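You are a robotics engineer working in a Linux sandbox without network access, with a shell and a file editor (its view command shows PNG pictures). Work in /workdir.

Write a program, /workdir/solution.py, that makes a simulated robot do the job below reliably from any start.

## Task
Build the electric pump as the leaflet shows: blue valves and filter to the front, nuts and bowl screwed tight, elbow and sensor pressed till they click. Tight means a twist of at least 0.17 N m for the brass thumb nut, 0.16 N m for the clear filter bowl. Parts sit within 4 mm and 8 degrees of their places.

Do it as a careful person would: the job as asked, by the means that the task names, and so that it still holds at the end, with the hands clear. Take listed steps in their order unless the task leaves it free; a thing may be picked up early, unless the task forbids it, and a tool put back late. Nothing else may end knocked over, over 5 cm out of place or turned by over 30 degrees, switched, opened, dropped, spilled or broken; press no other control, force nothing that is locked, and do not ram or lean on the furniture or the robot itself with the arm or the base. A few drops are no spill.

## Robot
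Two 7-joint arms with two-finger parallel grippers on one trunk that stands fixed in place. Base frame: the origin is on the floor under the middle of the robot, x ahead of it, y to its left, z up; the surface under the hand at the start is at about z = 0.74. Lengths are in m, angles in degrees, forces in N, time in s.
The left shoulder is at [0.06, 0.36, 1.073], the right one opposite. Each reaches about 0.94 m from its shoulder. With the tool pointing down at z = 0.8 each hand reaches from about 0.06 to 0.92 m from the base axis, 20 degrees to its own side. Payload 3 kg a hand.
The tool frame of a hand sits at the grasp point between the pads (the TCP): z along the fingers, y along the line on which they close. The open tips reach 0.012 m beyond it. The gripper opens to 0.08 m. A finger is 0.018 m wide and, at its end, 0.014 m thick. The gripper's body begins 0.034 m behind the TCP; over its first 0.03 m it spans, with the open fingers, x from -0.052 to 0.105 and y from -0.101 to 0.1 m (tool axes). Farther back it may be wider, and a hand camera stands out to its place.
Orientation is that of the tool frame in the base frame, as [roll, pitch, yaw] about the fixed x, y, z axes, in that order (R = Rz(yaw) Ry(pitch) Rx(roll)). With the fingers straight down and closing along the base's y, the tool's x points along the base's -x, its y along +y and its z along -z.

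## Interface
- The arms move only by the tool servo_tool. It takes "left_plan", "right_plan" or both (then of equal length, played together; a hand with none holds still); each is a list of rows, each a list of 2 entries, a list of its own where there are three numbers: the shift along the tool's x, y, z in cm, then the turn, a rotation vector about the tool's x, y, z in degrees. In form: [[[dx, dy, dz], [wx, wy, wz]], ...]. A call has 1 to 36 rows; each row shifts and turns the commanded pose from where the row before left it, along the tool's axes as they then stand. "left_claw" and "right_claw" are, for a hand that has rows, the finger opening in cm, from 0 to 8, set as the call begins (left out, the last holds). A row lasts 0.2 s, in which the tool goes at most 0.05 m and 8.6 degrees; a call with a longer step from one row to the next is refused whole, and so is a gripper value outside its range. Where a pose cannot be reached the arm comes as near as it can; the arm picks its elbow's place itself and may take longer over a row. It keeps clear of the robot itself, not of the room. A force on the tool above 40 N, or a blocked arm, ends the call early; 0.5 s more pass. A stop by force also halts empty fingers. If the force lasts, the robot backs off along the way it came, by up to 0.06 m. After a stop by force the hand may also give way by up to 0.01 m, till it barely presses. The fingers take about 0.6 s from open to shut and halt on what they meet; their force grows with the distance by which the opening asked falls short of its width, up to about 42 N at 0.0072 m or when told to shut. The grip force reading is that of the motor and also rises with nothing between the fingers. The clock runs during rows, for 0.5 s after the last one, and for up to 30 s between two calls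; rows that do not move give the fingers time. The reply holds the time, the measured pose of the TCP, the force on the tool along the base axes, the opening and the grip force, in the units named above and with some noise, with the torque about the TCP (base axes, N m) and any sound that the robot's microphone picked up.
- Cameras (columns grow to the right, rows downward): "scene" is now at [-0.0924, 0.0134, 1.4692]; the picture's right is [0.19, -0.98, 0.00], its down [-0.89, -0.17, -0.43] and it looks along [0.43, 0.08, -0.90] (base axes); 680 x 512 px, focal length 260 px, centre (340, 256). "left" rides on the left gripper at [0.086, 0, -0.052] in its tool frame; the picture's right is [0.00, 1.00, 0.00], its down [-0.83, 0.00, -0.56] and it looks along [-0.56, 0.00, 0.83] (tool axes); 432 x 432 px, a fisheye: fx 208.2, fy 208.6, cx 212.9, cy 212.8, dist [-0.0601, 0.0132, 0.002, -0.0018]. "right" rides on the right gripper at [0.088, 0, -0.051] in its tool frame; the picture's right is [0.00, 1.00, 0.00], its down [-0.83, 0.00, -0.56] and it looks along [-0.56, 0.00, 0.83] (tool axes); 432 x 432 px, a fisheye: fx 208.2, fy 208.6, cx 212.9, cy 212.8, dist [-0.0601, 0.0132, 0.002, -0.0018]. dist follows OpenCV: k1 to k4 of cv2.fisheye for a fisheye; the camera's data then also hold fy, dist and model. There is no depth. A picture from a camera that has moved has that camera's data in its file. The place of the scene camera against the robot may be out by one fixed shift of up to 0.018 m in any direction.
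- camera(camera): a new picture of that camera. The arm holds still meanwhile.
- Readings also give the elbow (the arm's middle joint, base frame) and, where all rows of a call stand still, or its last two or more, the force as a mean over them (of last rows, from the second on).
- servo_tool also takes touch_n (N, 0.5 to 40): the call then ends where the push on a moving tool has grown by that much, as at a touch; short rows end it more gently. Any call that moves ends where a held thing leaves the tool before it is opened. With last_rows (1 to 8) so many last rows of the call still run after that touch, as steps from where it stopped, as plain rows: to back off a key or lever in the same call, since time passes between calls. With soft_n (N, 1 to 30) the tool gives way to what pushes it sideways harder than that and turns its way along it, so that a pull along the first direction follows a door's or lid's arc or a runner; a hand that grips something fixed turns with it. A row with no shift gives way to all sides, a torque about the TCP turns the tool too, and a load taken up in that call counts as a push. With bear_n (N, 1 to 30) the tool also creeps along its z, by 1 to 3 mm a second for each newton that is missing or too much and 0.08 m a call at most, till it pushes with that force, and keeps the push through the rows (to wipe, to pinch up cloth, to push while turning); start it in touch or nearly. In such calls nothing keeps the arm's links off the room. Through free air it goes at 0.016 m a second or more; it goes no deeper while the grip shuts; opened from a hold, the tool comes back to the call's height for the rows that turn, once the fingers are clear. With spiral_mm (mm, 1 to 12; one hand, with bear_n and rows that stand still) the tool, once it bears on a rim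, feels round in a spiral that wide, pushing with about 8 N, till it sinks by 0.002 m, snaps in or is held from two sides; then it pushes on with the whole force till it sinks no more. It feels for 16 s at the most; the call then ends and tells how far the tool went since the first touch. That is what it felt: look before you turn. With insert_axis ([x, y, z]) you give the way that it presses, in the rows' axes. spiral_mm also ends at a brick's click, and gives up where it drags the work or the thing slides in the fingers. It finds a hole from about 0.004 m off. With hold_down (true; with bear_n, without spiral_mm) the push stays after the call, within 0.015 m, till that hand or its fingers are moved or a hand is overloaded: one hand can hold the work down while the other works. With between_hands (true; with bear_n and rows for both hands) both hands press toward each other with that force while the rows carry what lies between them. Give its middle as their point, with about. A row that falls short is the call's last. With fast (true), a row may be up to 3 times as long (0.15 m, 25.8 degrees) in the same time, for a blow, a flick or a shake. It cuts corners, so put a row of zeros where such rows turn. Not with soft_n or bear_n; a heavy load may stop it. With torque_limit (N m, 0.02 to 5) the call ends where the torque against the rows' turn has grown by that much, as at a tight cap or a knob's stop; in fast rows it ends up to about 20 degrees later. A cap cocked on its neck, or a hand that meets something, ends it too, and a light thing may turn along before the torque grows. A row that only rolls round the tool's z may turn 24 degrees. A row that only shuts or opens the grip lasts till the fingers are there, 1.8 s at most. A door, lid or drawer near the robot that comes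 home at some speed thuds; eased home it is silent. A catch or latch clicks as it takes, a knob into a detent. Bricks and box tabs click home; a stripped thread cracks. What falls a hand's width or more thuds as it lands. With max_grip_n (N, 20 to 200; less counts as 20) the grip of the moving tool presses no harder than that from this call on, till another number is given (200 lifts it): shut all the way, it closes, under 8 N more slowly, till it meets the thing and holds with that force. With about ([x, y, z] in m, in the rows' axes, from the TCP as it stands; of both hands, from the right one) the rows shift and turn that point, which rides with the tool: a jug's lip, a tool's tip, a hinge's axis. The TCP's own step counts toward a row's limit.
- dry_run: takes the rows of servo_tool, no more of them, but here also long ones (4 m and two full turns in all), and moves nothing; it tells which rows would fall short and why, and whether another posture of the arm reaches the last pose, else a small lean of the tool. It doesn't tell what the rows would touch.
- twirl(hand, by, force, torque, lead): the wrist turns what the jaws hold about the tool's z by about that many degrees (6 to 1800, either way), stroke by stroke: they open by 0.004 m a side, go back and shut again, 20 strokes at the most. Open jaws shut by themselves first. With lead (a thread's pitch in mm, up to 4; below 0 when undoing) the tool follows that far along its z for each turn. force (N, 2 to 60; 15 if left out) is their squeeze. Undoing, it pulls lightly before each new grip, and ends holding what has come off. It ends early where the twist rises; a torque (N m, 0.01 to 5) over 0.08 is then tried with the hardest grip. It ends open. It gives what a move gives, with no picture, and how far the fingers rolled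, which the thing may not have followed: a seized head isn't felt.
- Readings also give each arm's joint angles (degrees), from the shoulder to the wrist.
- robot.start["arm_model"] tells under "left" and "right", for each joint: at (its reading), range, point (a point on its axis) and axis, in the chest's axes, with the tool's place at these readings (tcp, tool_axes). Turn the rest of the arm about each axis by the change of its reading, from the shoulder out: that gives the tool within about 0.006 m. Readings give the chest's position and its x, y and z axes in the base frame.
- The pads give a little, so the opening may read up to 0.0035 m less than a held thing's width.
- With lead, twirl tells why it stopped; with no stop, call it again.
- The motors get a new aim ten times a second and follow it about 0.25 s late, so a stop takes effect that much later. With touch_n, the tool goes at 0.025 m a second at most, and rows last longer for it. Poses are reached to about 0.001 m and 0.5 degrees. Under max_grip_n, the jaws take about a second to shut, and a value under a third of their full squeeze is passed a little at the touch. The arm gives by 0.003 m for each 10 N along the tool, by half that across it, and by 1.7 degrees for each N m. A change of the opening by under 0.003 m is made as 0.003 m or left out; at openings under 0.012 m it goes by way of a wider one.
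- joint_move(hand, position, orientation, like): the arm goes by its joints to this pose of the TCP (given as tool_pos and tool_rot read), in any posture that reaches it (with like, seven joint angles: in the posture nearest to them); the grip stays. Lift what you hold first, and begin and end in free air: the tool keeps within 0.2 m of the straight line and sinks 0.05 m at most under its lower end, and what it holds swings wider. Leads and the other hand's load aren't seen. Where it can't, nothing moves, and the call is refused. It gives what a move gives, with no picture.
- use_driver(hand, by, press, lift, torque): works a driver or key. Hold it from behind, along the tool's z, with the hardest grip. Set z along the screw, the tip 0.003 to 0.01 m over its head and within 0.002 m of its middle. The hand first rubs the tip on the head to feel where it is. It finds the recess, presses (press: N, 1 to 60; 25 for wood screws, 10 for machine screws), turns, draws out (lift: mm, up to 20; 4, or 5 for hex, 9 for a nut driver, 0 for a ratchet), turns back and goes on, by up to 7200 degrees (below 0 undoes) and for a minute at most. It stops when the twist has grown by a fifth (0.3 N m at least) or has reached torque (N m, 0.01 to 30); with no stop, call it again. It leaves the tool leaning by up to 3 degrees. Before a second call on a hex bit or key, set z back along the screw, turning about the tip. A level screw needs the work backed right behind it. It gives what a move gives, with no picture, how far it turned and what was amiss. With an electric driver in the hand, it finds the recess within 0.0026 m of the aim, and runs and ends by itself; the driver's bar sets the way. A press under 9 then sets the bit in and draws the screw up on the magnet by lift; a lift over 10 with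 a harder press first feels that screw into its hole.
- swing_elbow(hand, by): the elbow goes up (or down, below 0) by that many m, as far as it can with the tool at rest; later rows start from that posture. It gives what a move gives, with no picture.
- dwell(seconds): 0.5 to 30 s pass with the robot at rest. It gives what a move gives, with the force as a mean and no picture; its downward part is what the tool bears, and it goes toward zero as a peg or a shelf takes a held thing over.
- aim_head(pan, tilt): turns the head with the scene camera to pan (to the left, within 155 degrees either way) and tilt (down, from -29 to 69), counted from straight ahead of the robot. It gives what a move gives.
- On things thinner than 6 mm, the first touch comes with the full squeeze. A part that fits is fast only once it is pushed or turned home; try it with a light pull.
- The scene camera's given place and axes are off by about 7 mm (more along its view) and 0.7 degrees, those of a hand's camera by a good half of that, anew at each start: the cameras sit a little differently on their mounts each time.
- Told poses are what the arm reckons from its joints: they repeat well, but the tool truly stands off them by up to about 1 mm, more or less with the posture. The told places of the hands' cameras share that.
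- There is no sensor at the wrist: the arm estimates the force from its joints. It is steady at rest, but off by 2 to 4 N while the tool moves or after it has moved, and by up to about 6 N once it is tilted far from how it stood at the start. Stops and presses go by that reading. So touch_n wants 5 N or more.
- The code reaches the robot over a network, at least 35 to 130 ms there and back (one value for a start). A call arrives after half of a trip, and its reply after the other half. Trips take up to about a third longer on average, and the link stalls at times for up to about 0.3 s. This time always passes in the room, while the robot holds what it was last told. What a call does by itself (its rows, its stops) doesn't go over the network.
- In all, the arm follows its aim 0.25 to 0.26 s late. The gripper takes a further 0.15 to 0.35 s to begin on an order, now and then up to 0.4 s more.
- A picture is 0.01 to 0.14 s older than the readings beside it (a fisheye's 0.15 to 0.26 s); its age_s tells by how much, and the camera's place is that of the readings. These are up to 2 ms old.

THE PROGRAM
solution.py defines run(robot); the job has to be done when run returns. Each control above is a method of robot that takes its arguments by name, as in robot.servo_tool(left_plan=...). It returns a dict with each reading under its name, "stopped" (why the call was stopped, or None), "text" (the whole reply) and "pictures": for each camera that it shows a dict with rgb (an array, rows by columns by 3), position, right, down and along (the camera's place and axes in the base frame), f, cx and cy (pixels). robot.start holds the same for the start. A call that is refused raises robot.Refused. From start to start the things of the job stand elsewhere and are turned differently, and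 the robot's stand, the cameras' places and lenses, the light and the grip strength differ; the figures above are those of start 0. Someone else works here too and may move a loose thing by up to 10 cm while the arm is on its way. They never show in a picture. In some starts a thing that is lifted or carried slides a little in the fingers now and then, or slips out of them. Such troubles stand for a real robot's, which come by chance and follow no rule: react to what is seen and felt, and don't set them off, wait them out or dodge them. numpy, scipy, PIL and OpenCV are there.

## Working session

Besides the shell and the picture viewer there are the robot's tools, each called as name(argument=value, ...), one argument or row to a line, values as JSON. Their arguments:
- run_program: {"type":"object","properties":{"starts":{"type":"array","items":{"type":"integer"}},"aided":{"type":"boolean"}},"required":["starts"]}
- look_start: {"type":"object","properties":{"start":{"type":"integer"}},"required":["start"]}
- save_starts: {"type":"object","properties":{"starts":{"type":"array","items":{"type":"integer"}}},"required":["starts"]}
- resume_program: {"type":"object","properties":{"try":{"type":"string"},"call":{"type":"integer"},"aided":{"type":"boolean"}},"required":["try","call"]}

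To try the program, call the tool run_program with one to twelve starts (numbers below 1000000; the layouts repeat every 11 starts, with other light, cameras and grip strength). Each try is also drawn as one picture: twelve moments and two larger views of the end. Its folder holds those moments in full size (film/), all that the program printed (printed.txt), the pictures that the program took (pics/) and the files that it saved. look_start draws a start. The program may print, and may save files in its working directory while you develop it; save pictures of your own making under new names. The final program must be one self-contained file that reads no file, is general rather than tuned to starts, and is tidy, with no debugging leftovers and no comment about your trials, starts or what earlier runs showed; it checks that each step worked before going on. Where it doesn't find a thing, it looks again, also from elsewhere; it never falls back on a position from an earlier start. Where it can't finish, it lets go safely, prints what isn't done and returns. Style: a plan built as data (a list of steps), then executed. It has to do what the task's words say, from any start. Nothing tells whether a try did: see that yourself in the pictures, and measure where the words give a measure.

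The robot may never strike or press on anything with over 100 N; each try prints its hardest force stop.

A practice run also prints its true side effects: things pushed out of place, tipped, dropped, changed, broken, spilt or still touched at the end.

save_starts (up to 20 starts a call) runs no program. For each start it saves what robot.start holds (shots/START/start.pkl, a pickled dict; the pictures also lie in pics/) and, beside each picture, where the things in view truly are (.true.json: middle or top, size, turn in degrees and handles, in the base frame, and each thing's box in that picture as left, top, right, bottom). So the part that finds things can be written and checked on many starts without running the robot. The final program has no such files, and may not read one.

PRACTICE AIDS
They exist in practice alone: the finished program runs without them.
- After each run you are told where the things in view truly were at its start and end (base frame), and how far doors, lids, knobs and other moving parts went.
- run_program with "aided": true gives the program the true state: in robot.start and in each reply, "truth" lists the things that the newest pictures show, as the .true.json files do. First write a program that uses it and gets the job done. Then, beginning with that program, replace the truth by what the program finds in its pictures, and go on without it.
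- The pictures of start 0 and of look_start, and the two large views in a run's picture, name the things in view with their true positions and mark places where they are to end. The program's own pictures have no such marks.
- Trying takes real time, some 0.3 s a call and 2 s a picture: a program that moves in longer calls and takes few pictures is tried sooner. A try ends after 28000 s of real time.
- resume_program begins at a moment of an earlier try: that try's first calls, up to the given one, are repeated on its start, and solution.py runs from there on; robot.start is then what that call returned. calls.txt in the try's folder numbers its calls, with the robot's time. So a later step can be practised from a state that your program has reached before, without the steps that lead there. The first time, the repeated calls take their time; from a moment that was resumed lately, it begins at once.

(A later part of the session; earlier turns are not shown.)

run_program(
  starts=[506,507,508,509,510,511,512,513,514,515,516],
  aided=false,
)

```text
start 506: the program ran to its end; ended at 1569 s after 483 calls; force stops 0; side effects: none; picture: runs/028_start506/film.png
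truly, at the start (base frame, m): brass drive hub middle [0.642, 0.124, 0.748], turned -164.0 degrees; steel bearing middle [0.321, 0.017, 0.745], turned 134.0 degrees; grey drive housing middle [0.379, 0.153, 0.75], turned 95.0 degrees; black diaphragm middle [0.609, -0.03, 0.758], turned -90.0 degrees; orange piston middle [0.699, -0.171, 0.747], turned -136.0 degrees; orange piston middle [0.546, -0.106, 0.755], turned -2.0 degrees; cream valve plate middle [0.403, 0.329, 0.749], turned 86.0 degrees; blue inlet valve middle [0.387, 0.033, 0.755], turned -26.0 degrees; blue inlet valve middle [0.379, -0.1, 0.758], turned -90.0 degrees; red outlet valve middle [0.379, -0.045, 0.758], turned -90.0 degrees; red outlet valve middle [0.379, -0.155, 0.758], turned -90.0 degrees; black pump head middle [0.43, 0.481, 0.756], turned 70.0 degrees; gauze filter middle [0.584, -0.125, 0.766], turned -90.0 degrees; brass thumb nut middle [0.439, -0.125, 0.755], turned -90.0 degrees; brass thumb nut middle [0.504, -0.125, 0.755], turned -90.0 degrees; clear filter bowl middle [0.557, -0.181, 0.766], turned -16.0 degrees
truly, at the end (base frame, m): grey drive housing middle [0.494, 0.16, 0.851], turned 90.0 degrees; black diaphragm middle [0.494, 0.16, 0.863], turned -90.0 degrees; cream valve plate middle [0.493, 0.16, 0.875], turned -90.0 degrees; black pump head middle [0.488, 0.159, 0.9], turned -90.0 degrees; gauze filter middle [0.446, 0.159, 0.92], turned 148.0 degrees; brass thumb nut middle [0.494, 0.118, 0.911], turned 153.0 degrees; brass thumb nut middle [0.494, 0.202, 0.911], turned 155.0 degrees; clear filter bowl middle [0.447, 0.159, 0.926], turned 107.0 degrees; white hose elbow middle [0.536, 0.148, 0.918], turned -90.0 degrees; green pressure sensor middle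 [0.495, 0.159, 0.918], turned -88.0 degrees
right blue valve: the blue valve lies otherwise than it seemed
right blue valve: the blue valve lies otherwise than it seemed
The pump is built.

start 507: the program ran to its end; ended at 1452 s after 454 calls; force stops 0; side effects: none; picture: runs/028_start507/film.png
truly, at the start (base frame, m): brass drive hub middle [0.586, 0.16, 0.748], turned 25.0 degrees; steel bearing middle [0.85, 0.168, 0.745], turned 16.0 degrees; grey drive housing middle [0.571, 0.256, 0.75], turned 33.0 degrees; black diaphragm middle [0.847, 0.013, 0.758], turned -90.0 degrees; orange piston middle [0.609, -0.231, 0.747], turned 99.0 degrees; orange piston middle [0.592, -0.15, 0.755], turned -127.0 degrees; cream valve plate middle [0.674, 0.391, 0.749], turned -99.0 degrees; blue inlet valve middle [0.617, 0.052, 0.758], turned -90.0 degrees; blue inlet valve middle [0.617, -0.058, 0.758], turned -90.0 degrees; red outlet valve middle [0.617, -0.003, 0.758], turned -90.0 degrees; red outlet valve middle [0.617, -0.113, 0.758], turned -90.0 degrees; black pump head middle [0.625, 0.609, 0.756], turned 151.0 degrees; gauze filter middle [0.822, -0.082, 0.766], turned -90.0 degrees; brass thumb nut middle [0.677, -0.082, 0.755], turned -90.0 degrees; brass thumb nut middle [0.742, -0.082, 0.755], turned -90.0 degrees; clear filter bowl middle [0.86, -0.157, 0.766], turned 158.0 degrees
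truly, at the end (base frame, m): grey drive housing middle [0.695, 0.21, 0.851], turned 90.0 degrees; black diaphragm middle [0.695, 0.21, 0.863], turned -90.0 degrees; cream valve plate middle [0.694, 0.21, 0.875], turned -91.0 degrees; black pump head middle [0.687, 0.209, 0.9], turned -91.0 degrees; gauze filter middle [0.647, 0.21, 0.92], turned -46.0 degrees; brass thumb nut middle [0.694, 0.252, 0.911], turned 114.0 degrees; brass thumb nut middle [0.694, 0.168, 0.911], turned 151.0 degrees; clear filter bowl middle [0.646, 0.21, 0.926], turned -135.0 degrees; white hose elbow middle [0.735, 0.198, 0.918], turned -91.0 degrees; green pressure sensor middle [0.694, 0.209, 0.918], turned 90.0 degrees
The pump is built.

start 508: the program ran to its end; ended at 3130 s after 912 calls; force stops 2, the hardest at 50 N; side effects: none; picture: runs/028_start508/film.png
truly, at the start (base frame, m): brass drive hub middle [0.682, 0.057, 0.748], turned 71.0 degrees; steel bearing middle [0.837, 0.069, 0.745], turned 149.0 degrees; grey drive housing middle [0.607, 0.136, 0.75], turned -107.0 degrees; black diaphragm middle [0.888, -0.056, 0.758], turned -87.0 degrees; orange piston middle [0.634, -0.333, 0.747], turned 139.0 degrees; orange piston middle [0.77, -0.038, 0.755], turned 137.0 degrees; cream valve plate middle [0.647, 0.285, 0.749], turned 20.0 degrees; blue inlet valve middle [0.645, -0.047, 0.757], turned -18.0 degrees; blue inlet valve middle [0.656, -0.122, 0.757], turned -55.0 degrees; red outlet valve middle [0.666, -0.194, 0.758], turned -87.0 degrees; black pump head middle [0.66, 0.429, 0.756], turned 57.0 degrees; gauze filter middle [0.869, -0.152, 0.766], turned -87.0 degrees; brass thumb nut middle [0.724, -0.161, 0.755],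 turned -87.0 degrees; brass thumb nut middle [0.789, -0.157, 0.755], turned -87.0 degrees; clear filter bowl middle [0.897, -0.216, 0.766], turned -87.0 degrees; white hose elbow middle [0.728, -0.236, 0.769], turned -87.0 degrees
truly, at the end (base frame, m): grey drive housing middle [0.743, 0.11, 0.851], turned -90.0 degrees; black diaphragm middle [0.743, 0.11, 0.863], turned -90.0 degrees; cream valve plate middle [0.743, 0.111, 0.875], turned -90.0 degrees; black pump head middle [0.738, 0.111, 0.903], turned -90.0 degrees; gauze filter middle [0.869, -0.165, 0.766], turned -93.0 degrees; brass thumb nut middle [0.744, 0.152, 0.912], turned -15.0 degrees; brass thumb nut middle [0.744, 0.068, 0.917], turned -170.0 degrees; clear filter bowl middle [0.89, -0.231, 0.766], turned -93.0 degrees; white hose elbow middle [0.72, -0.233, 0.769], turned -93.0 degrees; green pressure sensor middle [0.786, -0.226, 0.762], turned -93.0 degrees
bearing on the hub: the bearing lies otherwise than it seemed
bearing on the hub: there is no way to take the bearing
bearing on the hub: the fingers met something on their way to the bearing
bearing on the hub: there is no way to take the bearing
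bearing on the hub: the bearing lies otherwise than it seemed
bearing on the hub: the bearing lies otherwise than it seemed
bearing on the hub: the bearing is no longer there
diaphragm on the housing: the diaphragm slipped out of the fingers
right red valve: the red valve slipped out of the fingers
right red valve: the red valve lies otherwise than it seemed
right red valve: the red valve lies otherwise than it seemed
right thumb nut: the thread of the thumb nut does not run
right thumb nut: the thread of the thumb nut does not run
right thumb nut: the thread of the thumb nut does not run
right thumb nut: the thread of the thumb nut does not run
right thumb nut: the thread of the thumb nut does not run
right thumb nut: the thread of the thumb nut does not run
right thumb nut: the thread of the thumb nut does not run
right thumb nut: the thread of the thumb nut does not run
right thumb nut: the thread of the thumb nut does not run
right thumb nut: the thread of the thumb nut does not run
right thumb nut: the thread of the thumb nut does not run
right thumb nut: the thread of the thumb nut does not run
right thumb nut: the thread of the thumb nut does not run
right thumb nut: the thread of the thumb nut does not run
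right thumb nut: the thread of the thumb nut does not run
right thumb nut: the thumb nut slipped out of the fingers
right thumb nut: the thumb nut lies otherwise than it seemed
right thumb nut: the thumb nut slipped out of the fingers
right thumb nut: the thumb nut slipped out of the fingers
right thumb nut: the thumb nut slipped out of the fingers
right thumb nut: the thumb nut slipped out of the fingers
right thumb nut: the thumb nut slipped out of the fingers
right thumb nut: the thumb nut slipped out of the fingers
Stopped: too many setbacks.  Not done: right thumb nut; filter in its socket; bowl over the filter; elbow in the rear port; sensor in the middle port.

start 509: the program ran to its end; ended at 1983 s after 587 calls; force stops 0; side effects: none; picture: runs/028_start509/film.png
truly, at the start (base frame, m): brass drive hub middle [0.657, -0.327, 0.748], turned 139.0 degrees; steel bearing middle [0.902, -0.246, 0.745], turned 93.0 degrees; grey drive housing middle [0.61, 0.256, 0.75], turned -158.0 degrees; black diaphragm middle [0.809, -0.08, 0.758], turned -90.0 degrees; orange piston middle [0.803, 0.073, 0.747], turned 99.0 degrees; cream valve plate middle [0.582, 0.089, 0.749], turned 154.0 degrees; black pump head middle [0.641, 0.535, 0.756], turned -16.0 degrees; gauze filter middle [0.784, -0.175, 0.766], turned -90.0 degrees; brass thumb nut middle [0.639, -0.175, 0.755], turned -90.0 degrees; brass thumb nut middle [0.704, -0.175, 0.755], turned -90.0 degrees; clear filter bowl middle [0.809, -0.24, 0.766], turned -90.0 degrees; white hose elbow middle [0.639, -0.25, 0.769], turned -90.0 degrees; green pressure sensor middle [0.704, -0.24, 0.762], turned -90.0 degrees; chrome spout middle [0.63, -0.47, 0.758], turned -90.0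 degrees
truly, at the end (base frame, m): grey drive housing middle [0.694, 0.111, 0.851], turned -90.0 degrees; black diaphragm middle [0.694, 0.11, 0.863], turned 90.0 degrees; cream valve plate middle [0.694, 0.111, 0.875], turned -90.0 degrees; black pump head middle [0.687, 0.11, 0.9], turned -89.0 degrees; gauze filter middle [0.645, 0.11, 0.92], turned -95.0 degrees; brass thumb nut middle [0.694, 0.152, 0.911], turned -151.0 degrees; brass thumb nut middle [0.694, 0.068, 0.911], turned -178.0 degrees; clear filter bowl middle [0.646, 0.109, 0.926], turned -46.0 degrees; white hose elbow middle [0.735, 0.1, 0.918], turned -90.0 degrees; green pressure sensor middle [0.694, 0.11, 0.918], turned 86.0 degrees
diaphragm on the housing: the diaphragm slipped out of the fingers
diaphragm on the housing: the diaphragm slipped out of the fingers
diaphragm on the housing: the diaphragm lies otherwise than it seemed
diaphragm on the housing: the diaphragm slipped out of the fingers
left blue valve: the blue valve lies otherwise than it seemed
right blue valve: the blue valve lies otherwise than it seemed
left thumb nut: the thumb nut slipped out of the fingers
The pump is built.

start 510: the program ran to its end; ended at 1357 s after 434 calls; force stops 0; side effects: none; picture: runs/028_start510/film.png
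truly, at the start (base frame, m): brass drive hub middle [0.845, -0.149, 0.748], turned 114.0 degrees; steel bearing middle [0.551, 0.152, 0.745], turned -22.0 degrees; grey drive housing middle [0.591, 0.45, 0.75], turned 138.0 degrees; black diaphragm middle [0.759, -0.03, 0.758], turned -90.0 degrees; orange piston middle [0.607, -0.045, 0.755], turned -34.0 degrees; orange piston middle [0.482, 0.085, 0.747], turned 170.0 degrees; cream valve plate middle [0.619, 0.29, 0.749], turned -74.0 degrees; blue inlet valve middle [0.545, 0.015, 0.757], turned 24.0 degrees; blue inlet valve middle [0.529, -0.1, 0.758], turned -90.0 degrees; red outlet valve middle [0.529, -0.045, 0.758], turned -90.0 degrees; red outlet valve middle [0.529, -0.155, 0.758], turned -90.0 degrees; black pump head middle [0.609, 0.602, 0.756], turned 12.0 degrees; gauze filter middle [0.734, -0.125, 0.766], turned -90.0 degrees; brass thumb nut middle [0.589, -0.125, 0.755], turned -90.0 degrees; brass thumb nut middle [0.654, -0.125, 0.755], turned -90.0 degrees; clear filter bowl middle [0.759, -0.19, 0.766], turned -90.0 degrees
truly, at the end (base frame, m): grey drive housing middle [0.645, 0.161, 0.851], turned -90.0 degrees; black diaphragm middle [0.644, 0.161, 0.863], turned -90.0 degrees; cream valve plate middle [0.643, 0.16, 0.875], turned -90.0 degrees; black pump head middle [0.636, 0.16, 0.9], turned -90.0 degrees; gauze filter middle [0.595, 0.161, 0.92], turned -98.0 degrees; brass thumb nut middle [0.644, 0.118, 0.911], turned 120.0 degrees; brass thumb nut middle [0.644, 0.202, 0.911], turned 154.0 degrees; clear filter bowl middle [0.595, 0.16, 0.926], turned -45.0 degrees; white hose elbow middle [0.684, 0.149, 0.918], turned -91.0 degrees; green pressure sensor middle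 [0.643, 0.16, 0.918], turned 91.0 degrees
housing on the studs: the housing slipped out of the fingers
The pump is built.

start 511: the program ran to its end; ended at 619 s after 161 calls; force stops 0; side effects: none; picture: runs/028_start511/film.png
truly, at the start (base frame, m): brass drive hub middle [0.597, -0.302, 0.754], turned 171.0 degrees; steel bearing middle [0.761, -0.016, 0.752], turned -113.0 degrees; grey drive housing middle [0.668, 0.323, 0.75], turned -69.0 degrees; black diaphragm middle [0.84, -0.093, 0.758], turned -88.0 degrees; orange piston middle [0.792, 0.091, 0.747], turned -79.0 degrees; orange piston middle [0.533, -0.085, 0.747], turned 67.0 degrees; cream valve plate middle [0.576, 0.106, 0.749], turned 136.0 degrees; blue inlet valve middle [0.609, -0.06, 0.758], turned -88.0 degrees; blue inlet valve middle [0.613, -0.17, 0.758], turned -88.0 degrees; red outlet valve middle [0.611, -0.115, 0.758], turned -88.0 degrees; red outlet valve middle [0.614, -0.225, 0.758], turned -88.0 degrees; black pump head middle [0.62, 0.551, 0.756], turned 47.0 degrees; gauze filter middle [0.818, -0.189, 0.766], turned -88.0 degrees; brass thumb nut middle [0.674, -0.193, 0.755], turned -88.0 degrees; brass thumb nut middle [0.74, -0.209, 0.755], turned -103.0 degrees; clear filter bowl middle [0.845, -0.253, 0.766], turned -88.0 degrees
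truly, at the end (base frame, m): brass drive hub middle [0.694, 0.11, 0.849], turned 56.0 degrees; steel bearing middle [0.769, -0.014, 0.752], turned -99.0 degrees; grey drive housing middle [0.668, 0.323, 0.75], turned -69.0 degrees; black diaphragm middle [0.84, -0.093, 0.758], turned -88.0 degrees; orange piston middle [0.792, 0.091, 0.747], turned -79.0 degrees; orange piston middle [0.533, -0.085, 0.747], turned 67.0 degrees; cream valve plate middle [0.576, 0.106, 0.749], turned 136.0 degrees; blue inlet valve middle [0.609, -0.06, 0.758], turned -88.0 degrees; red outlet valve middle [0.611, -0.115, 0.758], turned -88.0 degrees; black pump head middle [0.62, 0.551, 0.756], turned 47.0 degrees; gauze filter middle [0.818, -0.189, 0.766], turned -88.0 degrees; brass thumb nut middle [0.674, -0.193, 0.755], turned -88.0 degrees; brass thumb nut middle [0.74, -0.209, 0.755], turned -103.0 degrees; clear filter bowl middle [0.845, -0.253, 0.766], turned -88.0 degrees; white hose elbow middle [0.676, -0.269, 0.769], turned -88.0 degrees; green pressure sensor middle [0.741, -0.256, 0.762], turned -88.0 degrees
hub on the shaft: the hub is no longer there
bearing on the hub: the bearing lies otherwise than it seemed
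bearing on the hub: the bearing is no longer there
bearing on the hub: the bearing lies otherwise than it seemed
bearing on the hub: the bearing lies otherwise than it seemed
bearing on the hub: the fingers missed the bearing
bearing on the hub: the bearing lies otherwise than it seemed
bearing on the hub: the bearing is no longer there
bearing on the hub: there is no way to take the bearing
bearing on the hub: there is no way to take the bearing
bearing on the hub: there is no way to take the bearing
bearing on the hub: there is no way to take the bearing
bearing on the hub: there is no way to take the bearing
Stopped: there is no way to take the bearing.  Not done: bearing on the hub; housing on the studs; diaphragm on the housing; left piston; right piston; valve plate, blue rings to the front; left red valve; right red valve; left blue valve; right blue valve; pump head, filter socket to the front; left thumb nut; right thumb nut; filter in its socket; bowl over the filter; elbow in the rear port; sensor in the middle port.

start 512: the program ran to its end; ended at 1492 s after 464 calls; force stops 0; side effects: none; picture: runs/028_start512/film.png
truly, at the start (base frame, m): brass drive hub middle [0.445, 0.089, 0.748], turned -145.0 degrees; steel bearing middle [0.796, -0.093, 0.745], turned -13.0 degrees; grey drive housing middle [0.486, 0.277, 0.75], turned -107.0 degrees; black diaphragm middle [0.709, -0.03, 0.758], turned -90.0 degrees; orange piston middle [0.415, -0.006, 0.747], turned -176.0 degrees; orange piston middle [0.587, -0.303, 0.747], turned -161.0 degrees; cream valve plate middle [0.606, 0.344, 0.749], turned -89.0 degrees; blue inlet valve middle [0.479, 0.01, 0.758], turned -90.0 degrees; blue inlet valve middle [0.479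, -0.1, 0.758], turned -90.0 degrees; red outlet valve middle [0.461, -0.029, 0.755], turned 43.0 degrees; red outlet valve middle [0.479, -0.155, 0.758], turned -90.0 degrees; black pump head middle [0.533, 0.528, 0.756], turned 15.0 degrees; gauze filter middle [0.711, -0.117, 0.766], turned -25.0 degrees; brass thumb nut middle [0.539, -0.125, 0.755], turned -90.0 degrees; brass thumb nut middle [0.604, -0.125, 0.755], turned -90.0 degrees; clear filter bowl middle [0.709, -0.19, 0.766], turned -90.0 degrees
truly, at the end (base frame, m): grey drive housing middle [0.594, 0.161, 0.851], turned -90.0 degrees; cream valve plate middle [0.594, 0.16, 0.875], turned -90.0 degrees; black pump head middle [0.587, 0.16, 0.9], turned -90.0 degrees; gauze filter middle [0.546, 0.16, 0.92], turned -59.0 degrees; brass thumb nut middle [0.594, 0.118, 0.911], turned 109.0 degrees; brass thumb nut middle [0.594, 0.202, 0.911], turned 154.0 degrees; clear filter bowl middle [0.546, 0.16, 0.926], turned -42.0 degrees; white hose elbow middle [0.636, 0.15, 0.918], turned -88.0 degrees; green pressure sensor middle [0.594, 0.16, 0.918], turned 92.0 degrees
The pump is built.

start 513: the program ran to its end; ended at 1428 s after 441 calls; force stops 0; side effects: none; picture: runs/028_start513/film.png
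truly, at the start (base frame, m): brass drive hub middle [0.5, 0.29, 0.748], turned 127.0 degrees; steel bearing middle [0.368, 0.223, 0.745], turned -115.0 degrees; grey drive housing middle [0.347, 0.33, 0.75], turned -104.0 degrees; black diaphragm middle [0.601, -0.022, 0.758], turned -83.0 degrees; orange piston middle [0.592, 0.168, 0.747], turned 127.0 degrees; orange piston middle [0.453, -0.025, 0.755], turned 152.0 degrees; cream valve plate middle [0.465, 0.394, 0.749], turned -107.0 degrees; blue inlet valve middle [0.368, -0.009, 0.758], turned -83.0 degrees; blue inlet valve middle [0.381, -0.118, 0.758], turned -83.0 degrees; red outlet valve middle [0.374, -0.063, 0.758], turned -83.0 degrees; red outlet valve middle [0.385, -0.155, 0.757], turned 114.0 degrees; black pump head middle [0.419, 0.575, 0.756], turned -6.0 degrees; gauze filter middle [0.587, -0.119, 0.766], turned -83.0 degrees; brass thumb nut middle [0.452, -0.125, 0.755], turned 137.0 degrees; brass thumb nut middle [0.508, -0.129, 0.755], turned -83.0 degrees; clear filter bowl middle [0.62, -0.181, 0.766], turned -83.0 degrees
truly, at the end (base frame, m): grey drive housing middle [0.493, 0.16, 0.851], turned 90.0 degrees; black diaphragm middle [0.493, 0.16, 0.863], turned -90.0 degrees; cream valve plate middle [0.494, 0.161, 0.875], turned -89.0 degrees; black pump head middle [0.488, 0.16, 0.9], turned -90.0 degrees; gauze filter middle [0.446, 0.159, 0.92], turned 41.0 degrees; brass thumb nut middle [0.494, 0.118, 0.911], turned -25.0 degrees; brass thumb nut middle [0.494, 0.202, 0.911], turned 159.0 degrees; clear filter bowl middle [0.447, 0.16, 0.926], turned -59.0 degrees; white hose elbow middle [0.535, 0.15, 0.918], turned -92.0 degrees; green pressure sensor middle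 [0.495, 0.16, 0.918], turned 90.0 degrees
housing on the studs: the fingers missed the housing
housing on the studs: the housing is no longer there
The pump is built.

start 514: the program ran to its end; ended at 1493 s after 503 calls; force stops 0; side effects: none; picture: runs/028_start514/film.png
truly, at the start (base frame, m): brass drive hub middle [0.528, 0.146, 0.748], turned 28.0 degrees; steel bearing middle [0.266, 0.064, 0.745], turned 116.0 degrees; grey drive housing middle [0.315, 0.224, 0.75], turned -28.0 degrees; black diaphragm middle [0.559, 0.02, 0.758], turned -90.0 degrees; orange piston middle [0.652, -0.003, 0.747], turned -6.0 degrees; orange piston middle [0.36, 0.117, 0.747], turned 97.0 degrees; cream valve plate middle [0.329, 0.355, 0.749], turned -124.0 degrees; blue inlet valve middle [0.329, 0.06, 0.758], turned -90.0 degrees; blue inlet valve middle [0.329, -0.05, 0.758], turned -90.0 degrees; red outlet valve middle [0.32, 0.028, 0.755], turned -179.0 degrees; red outlet valve middle [0.329, -0.105, 0.758], turned -90.0 degrees; black pump head middle [0.38, 0.56, 0.756], turned -166.0 degrees; gauze filter middle [0.534, -0.075, 0.766], turned -90.0 degrees; brass thumb nut middle [0.389, -0.075, 0.755], turned -90.0 degrees; brass thumb nut middle [0.454, -0.075, 0.755], turned -90.0 degrees; clear filter bowl middle [0.559, -0.14, 0.766], turned -90.0 degrees
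truly, at the end (base frame, m): grey drive housing middle [0.444, 0.21, 0.851], turned 90.0 degrees; cream valve plate middle [0.443, 0.21, 0.875], turned -90.0 degrees; black pump head middle [0.438, 0.21, 0.9], turned -90.0 degrees; gauze filter middle [0.398, 0.211, 0.92], turned 30.0 degrees; brass thumb nut middle [0.444, 0.168, 0.911], turned 150.0 degrees; brass thumb nut middle [0.444, 0.252, 0.911], turned 153.0 degrees; clear filter bowl middle [0.397, 0.211, 0.926], turned -83.0 degrees; white hose elbow middle [0.486, 0.2, 0.918], turned -88.0 degrees; green pressure sensor middle [0.445, 0.21, 0.918], turned 91.0 degrees
right red valve: the red valve lies otherwise than it seemed
The pump is built.

start 515: the program ran to its end; ended at 703 s after 254 calls; force stops 0; side effects: none; picture: runs/028_start515/film.png
truly, at the start (base frame, m): brass drive hub middle [0.611, -0.366, 0.748], turned 145.0 degrees; steel bearing middle [0.891, -0.139, 0.745], turned -169.0 degrees; grey drive housing middle [0.593, 0.34, 0.75], turned 42.0 degrees; black diaphragm middle [0.804, -0.075, 0.758], turned -90.0 degrees; orange piston middle [0.596, 0.183, 0.747], turned 38.0 degrees; orange piston middle [0.552, -0.339, 0.747], turned -93.0 degrees; cream valve plate middle [0.828, 0.088, 0.749], turned 172.0 degrees; black pump head middle [0.596, 0.484, 0.756], turned 86.0 degrees; gauze filter middle [0.779, -0.17, 0.766], turned -90.0 degrees; brass thumb nut middle [0.634, -0.171, 0.755], turned -90.0 degrees; brass thumb nut middle [0.699, -0.171, 0.755], turned -90.0 degrees; clear filter bowl middle [0.813, -0.224, 0.766], turned 111.0 degrees; white hose elbow middle [0.635, -0.247, 0.769], turned -90.0 degrees; green pressure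 sensor middle [0.7, -0.236, 0.762], turned -90.0 degrees; chrome spout middle [0.629, -0.47, 0.758], turned -90.0 degrees; large draining board middle [0.694, -0.136, 0.751], turned -90.0 degrees
truly, at the end (base frame, m): brass drive hub middle [0.694, 0.11, 0.849], turned 120.0 degrees; steel bearing middle [0.695, 0.111, 0.85], turned -166.0 degrees; grey drive housing middle [0.695, 0.109, 0.851], turned 90.0 degrees; black diaphragm middle [0.148, 0.144, 0.048], turned -143.0 degrees; orange piston middle [0.559, 0.169, 0.747], turned -169.0 degrees; orange piston middle [0.552, -0.339, 0.747], turned -93.0 degrees; cream valve plate middle [0.828, 0.088, 0.749], turned 172.0 degrees; blue inlet valve middle [0.56, -0.049, 0.757], turned 56.0 degrees; blue inlet valve middle [0.574, -0.147, 0.758], turned -90.0 degrees; red outlet valve middle [0.574, -0.092, 0.758], turned -90.0 degrees; red outlet valve middle [0.585, -0.224, 0.755], turned -25.0 degrees; black pump head middle [0.596, 0.484, 0.756], turned 86.0 degrees; gauze filter middle [0.779, -0.17, 0.766], turned -90.0 degrees; brass thumb nut middle [0.634, -0.171, 0.755], turned -90.0 degrees; brass thumb nut middle [0.699, -0.171, 0.755], turned -90.0 degrees; clear filter bowl middle [0.813, -0.224, 0.766], turned 111.0 degrees
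hub on the shaft: the hub slipped out of the fingers
hub on the shaft: the hub is no longer there
hub on the shaft: the hub is no longer there
hub on the shaft: the hub lies otherwise than it seemed
hub on the shaft: the hub lies otherwise than it seemed
diaphragm on the housing: the diaphragm slipped out of the fingers
Stopped: no diaphragm is to be found.  Not done: diaphragm on the housing; left piston; right piston; valve plate, blue rings to the front; left red valve; right red valve; left blue valve; right blue valve; pump head, filter socket to the front; left thumb nut; right thumb nut; filter in its socket; bowl over the filter; elbow in the rear port; sensor in the middle port.

start 516: the program ran to its end; ended at 1713 s after 540 calls; force stops 0; side effects: none; picture: runs/028_start516/film.png
truly, at the start (base frame, m): brass drive hub middle [0.317, -0.227, 0.748], turned -152.0 degrees; steel bearing middle [0.531, 0.01, 0.753], turned 106.0 degrees; grey drive housing middle [0.359, 0.169, 0.75], turned -74.0 degrees; black diaphragm middle [0.624, -0.035, 0.758], turned -91.0 degrees; orange piston middle [0.625, 0.123, 0.747], turned -10.0 degrees; orange piston middle [0.709, -0.07, 0.747], turned 114.0 degrees; cream valve plate middle [0.335, 0.319, 0.749], turned 81.0 degrees; blue inlet valve middle [0.395, 0.007, 0.758], turned -91.0 degrees; blue inlet valve middle [0.394, -0.103, 0.758], turned -91.0 degrees; red outlet valve middle [0.394, -0.048, 0.758], turned -91.0 degrees; red outlet valve middle [0.393, -0.158, 0.758], turned -91.0 degrees; black pump head middle [0.392, 0.465, 0.756], turned -168.0 degrees; gauze filter middle [0.591, -0.145, 0.766], turned 160.0 degrees; brass thumb nut middle [0.445, -0.143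, 0.755], turned 96.0 degrees; brass thumb nut middle [0.519, -0.129, 0.755], turned -91.0 degrees; clear filter bowl middle [0.623, -0.195, 0.766], turned -91.0 degrees
truly, at the end (base frame, m): grey drive housing middle [0.494, 0.16, 0.851], turned -91.0 degrees; cream valve plate middle [0.494, 0.16, 0.875], turned -91.0 degrees; black pump head middle [0.487, 0.159, 0.9], turned -90.0 degrees; gauze filter middle [0.446, 0.16, 0.92], turned -69.0 degrees; brass thumb nut middle [0.494, 0.118, 0.911], turned -147.0 degrees; brass thumb nut middle [0.494, 0.202, 0.911], turned 155.0 degrees; clear filter bowl middle [0.446, 0.159, 0.926], turned -50.0 degrees; white hose elbow middle [0.536, 0.148, 0.918], turned -88.0 degrees; green pressure sensor middle [0.494, 0.159, 0.918], turned 91.0 degrees
bearing on the hub: the fingers missed the bearing
bearing on the hub: the bearing is no longer there
bearing on the hub: the bearing is no longer there
left piston: the piston does not find its way in
left red valve: the red valve slipped out of the fingers
The pump is built.
```

```bash
cd /workdir; cmp solution.py /tmp/solution_028.py && cmp solution.py runs/028_start516/solution.py && echo same
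```

```text
same
```

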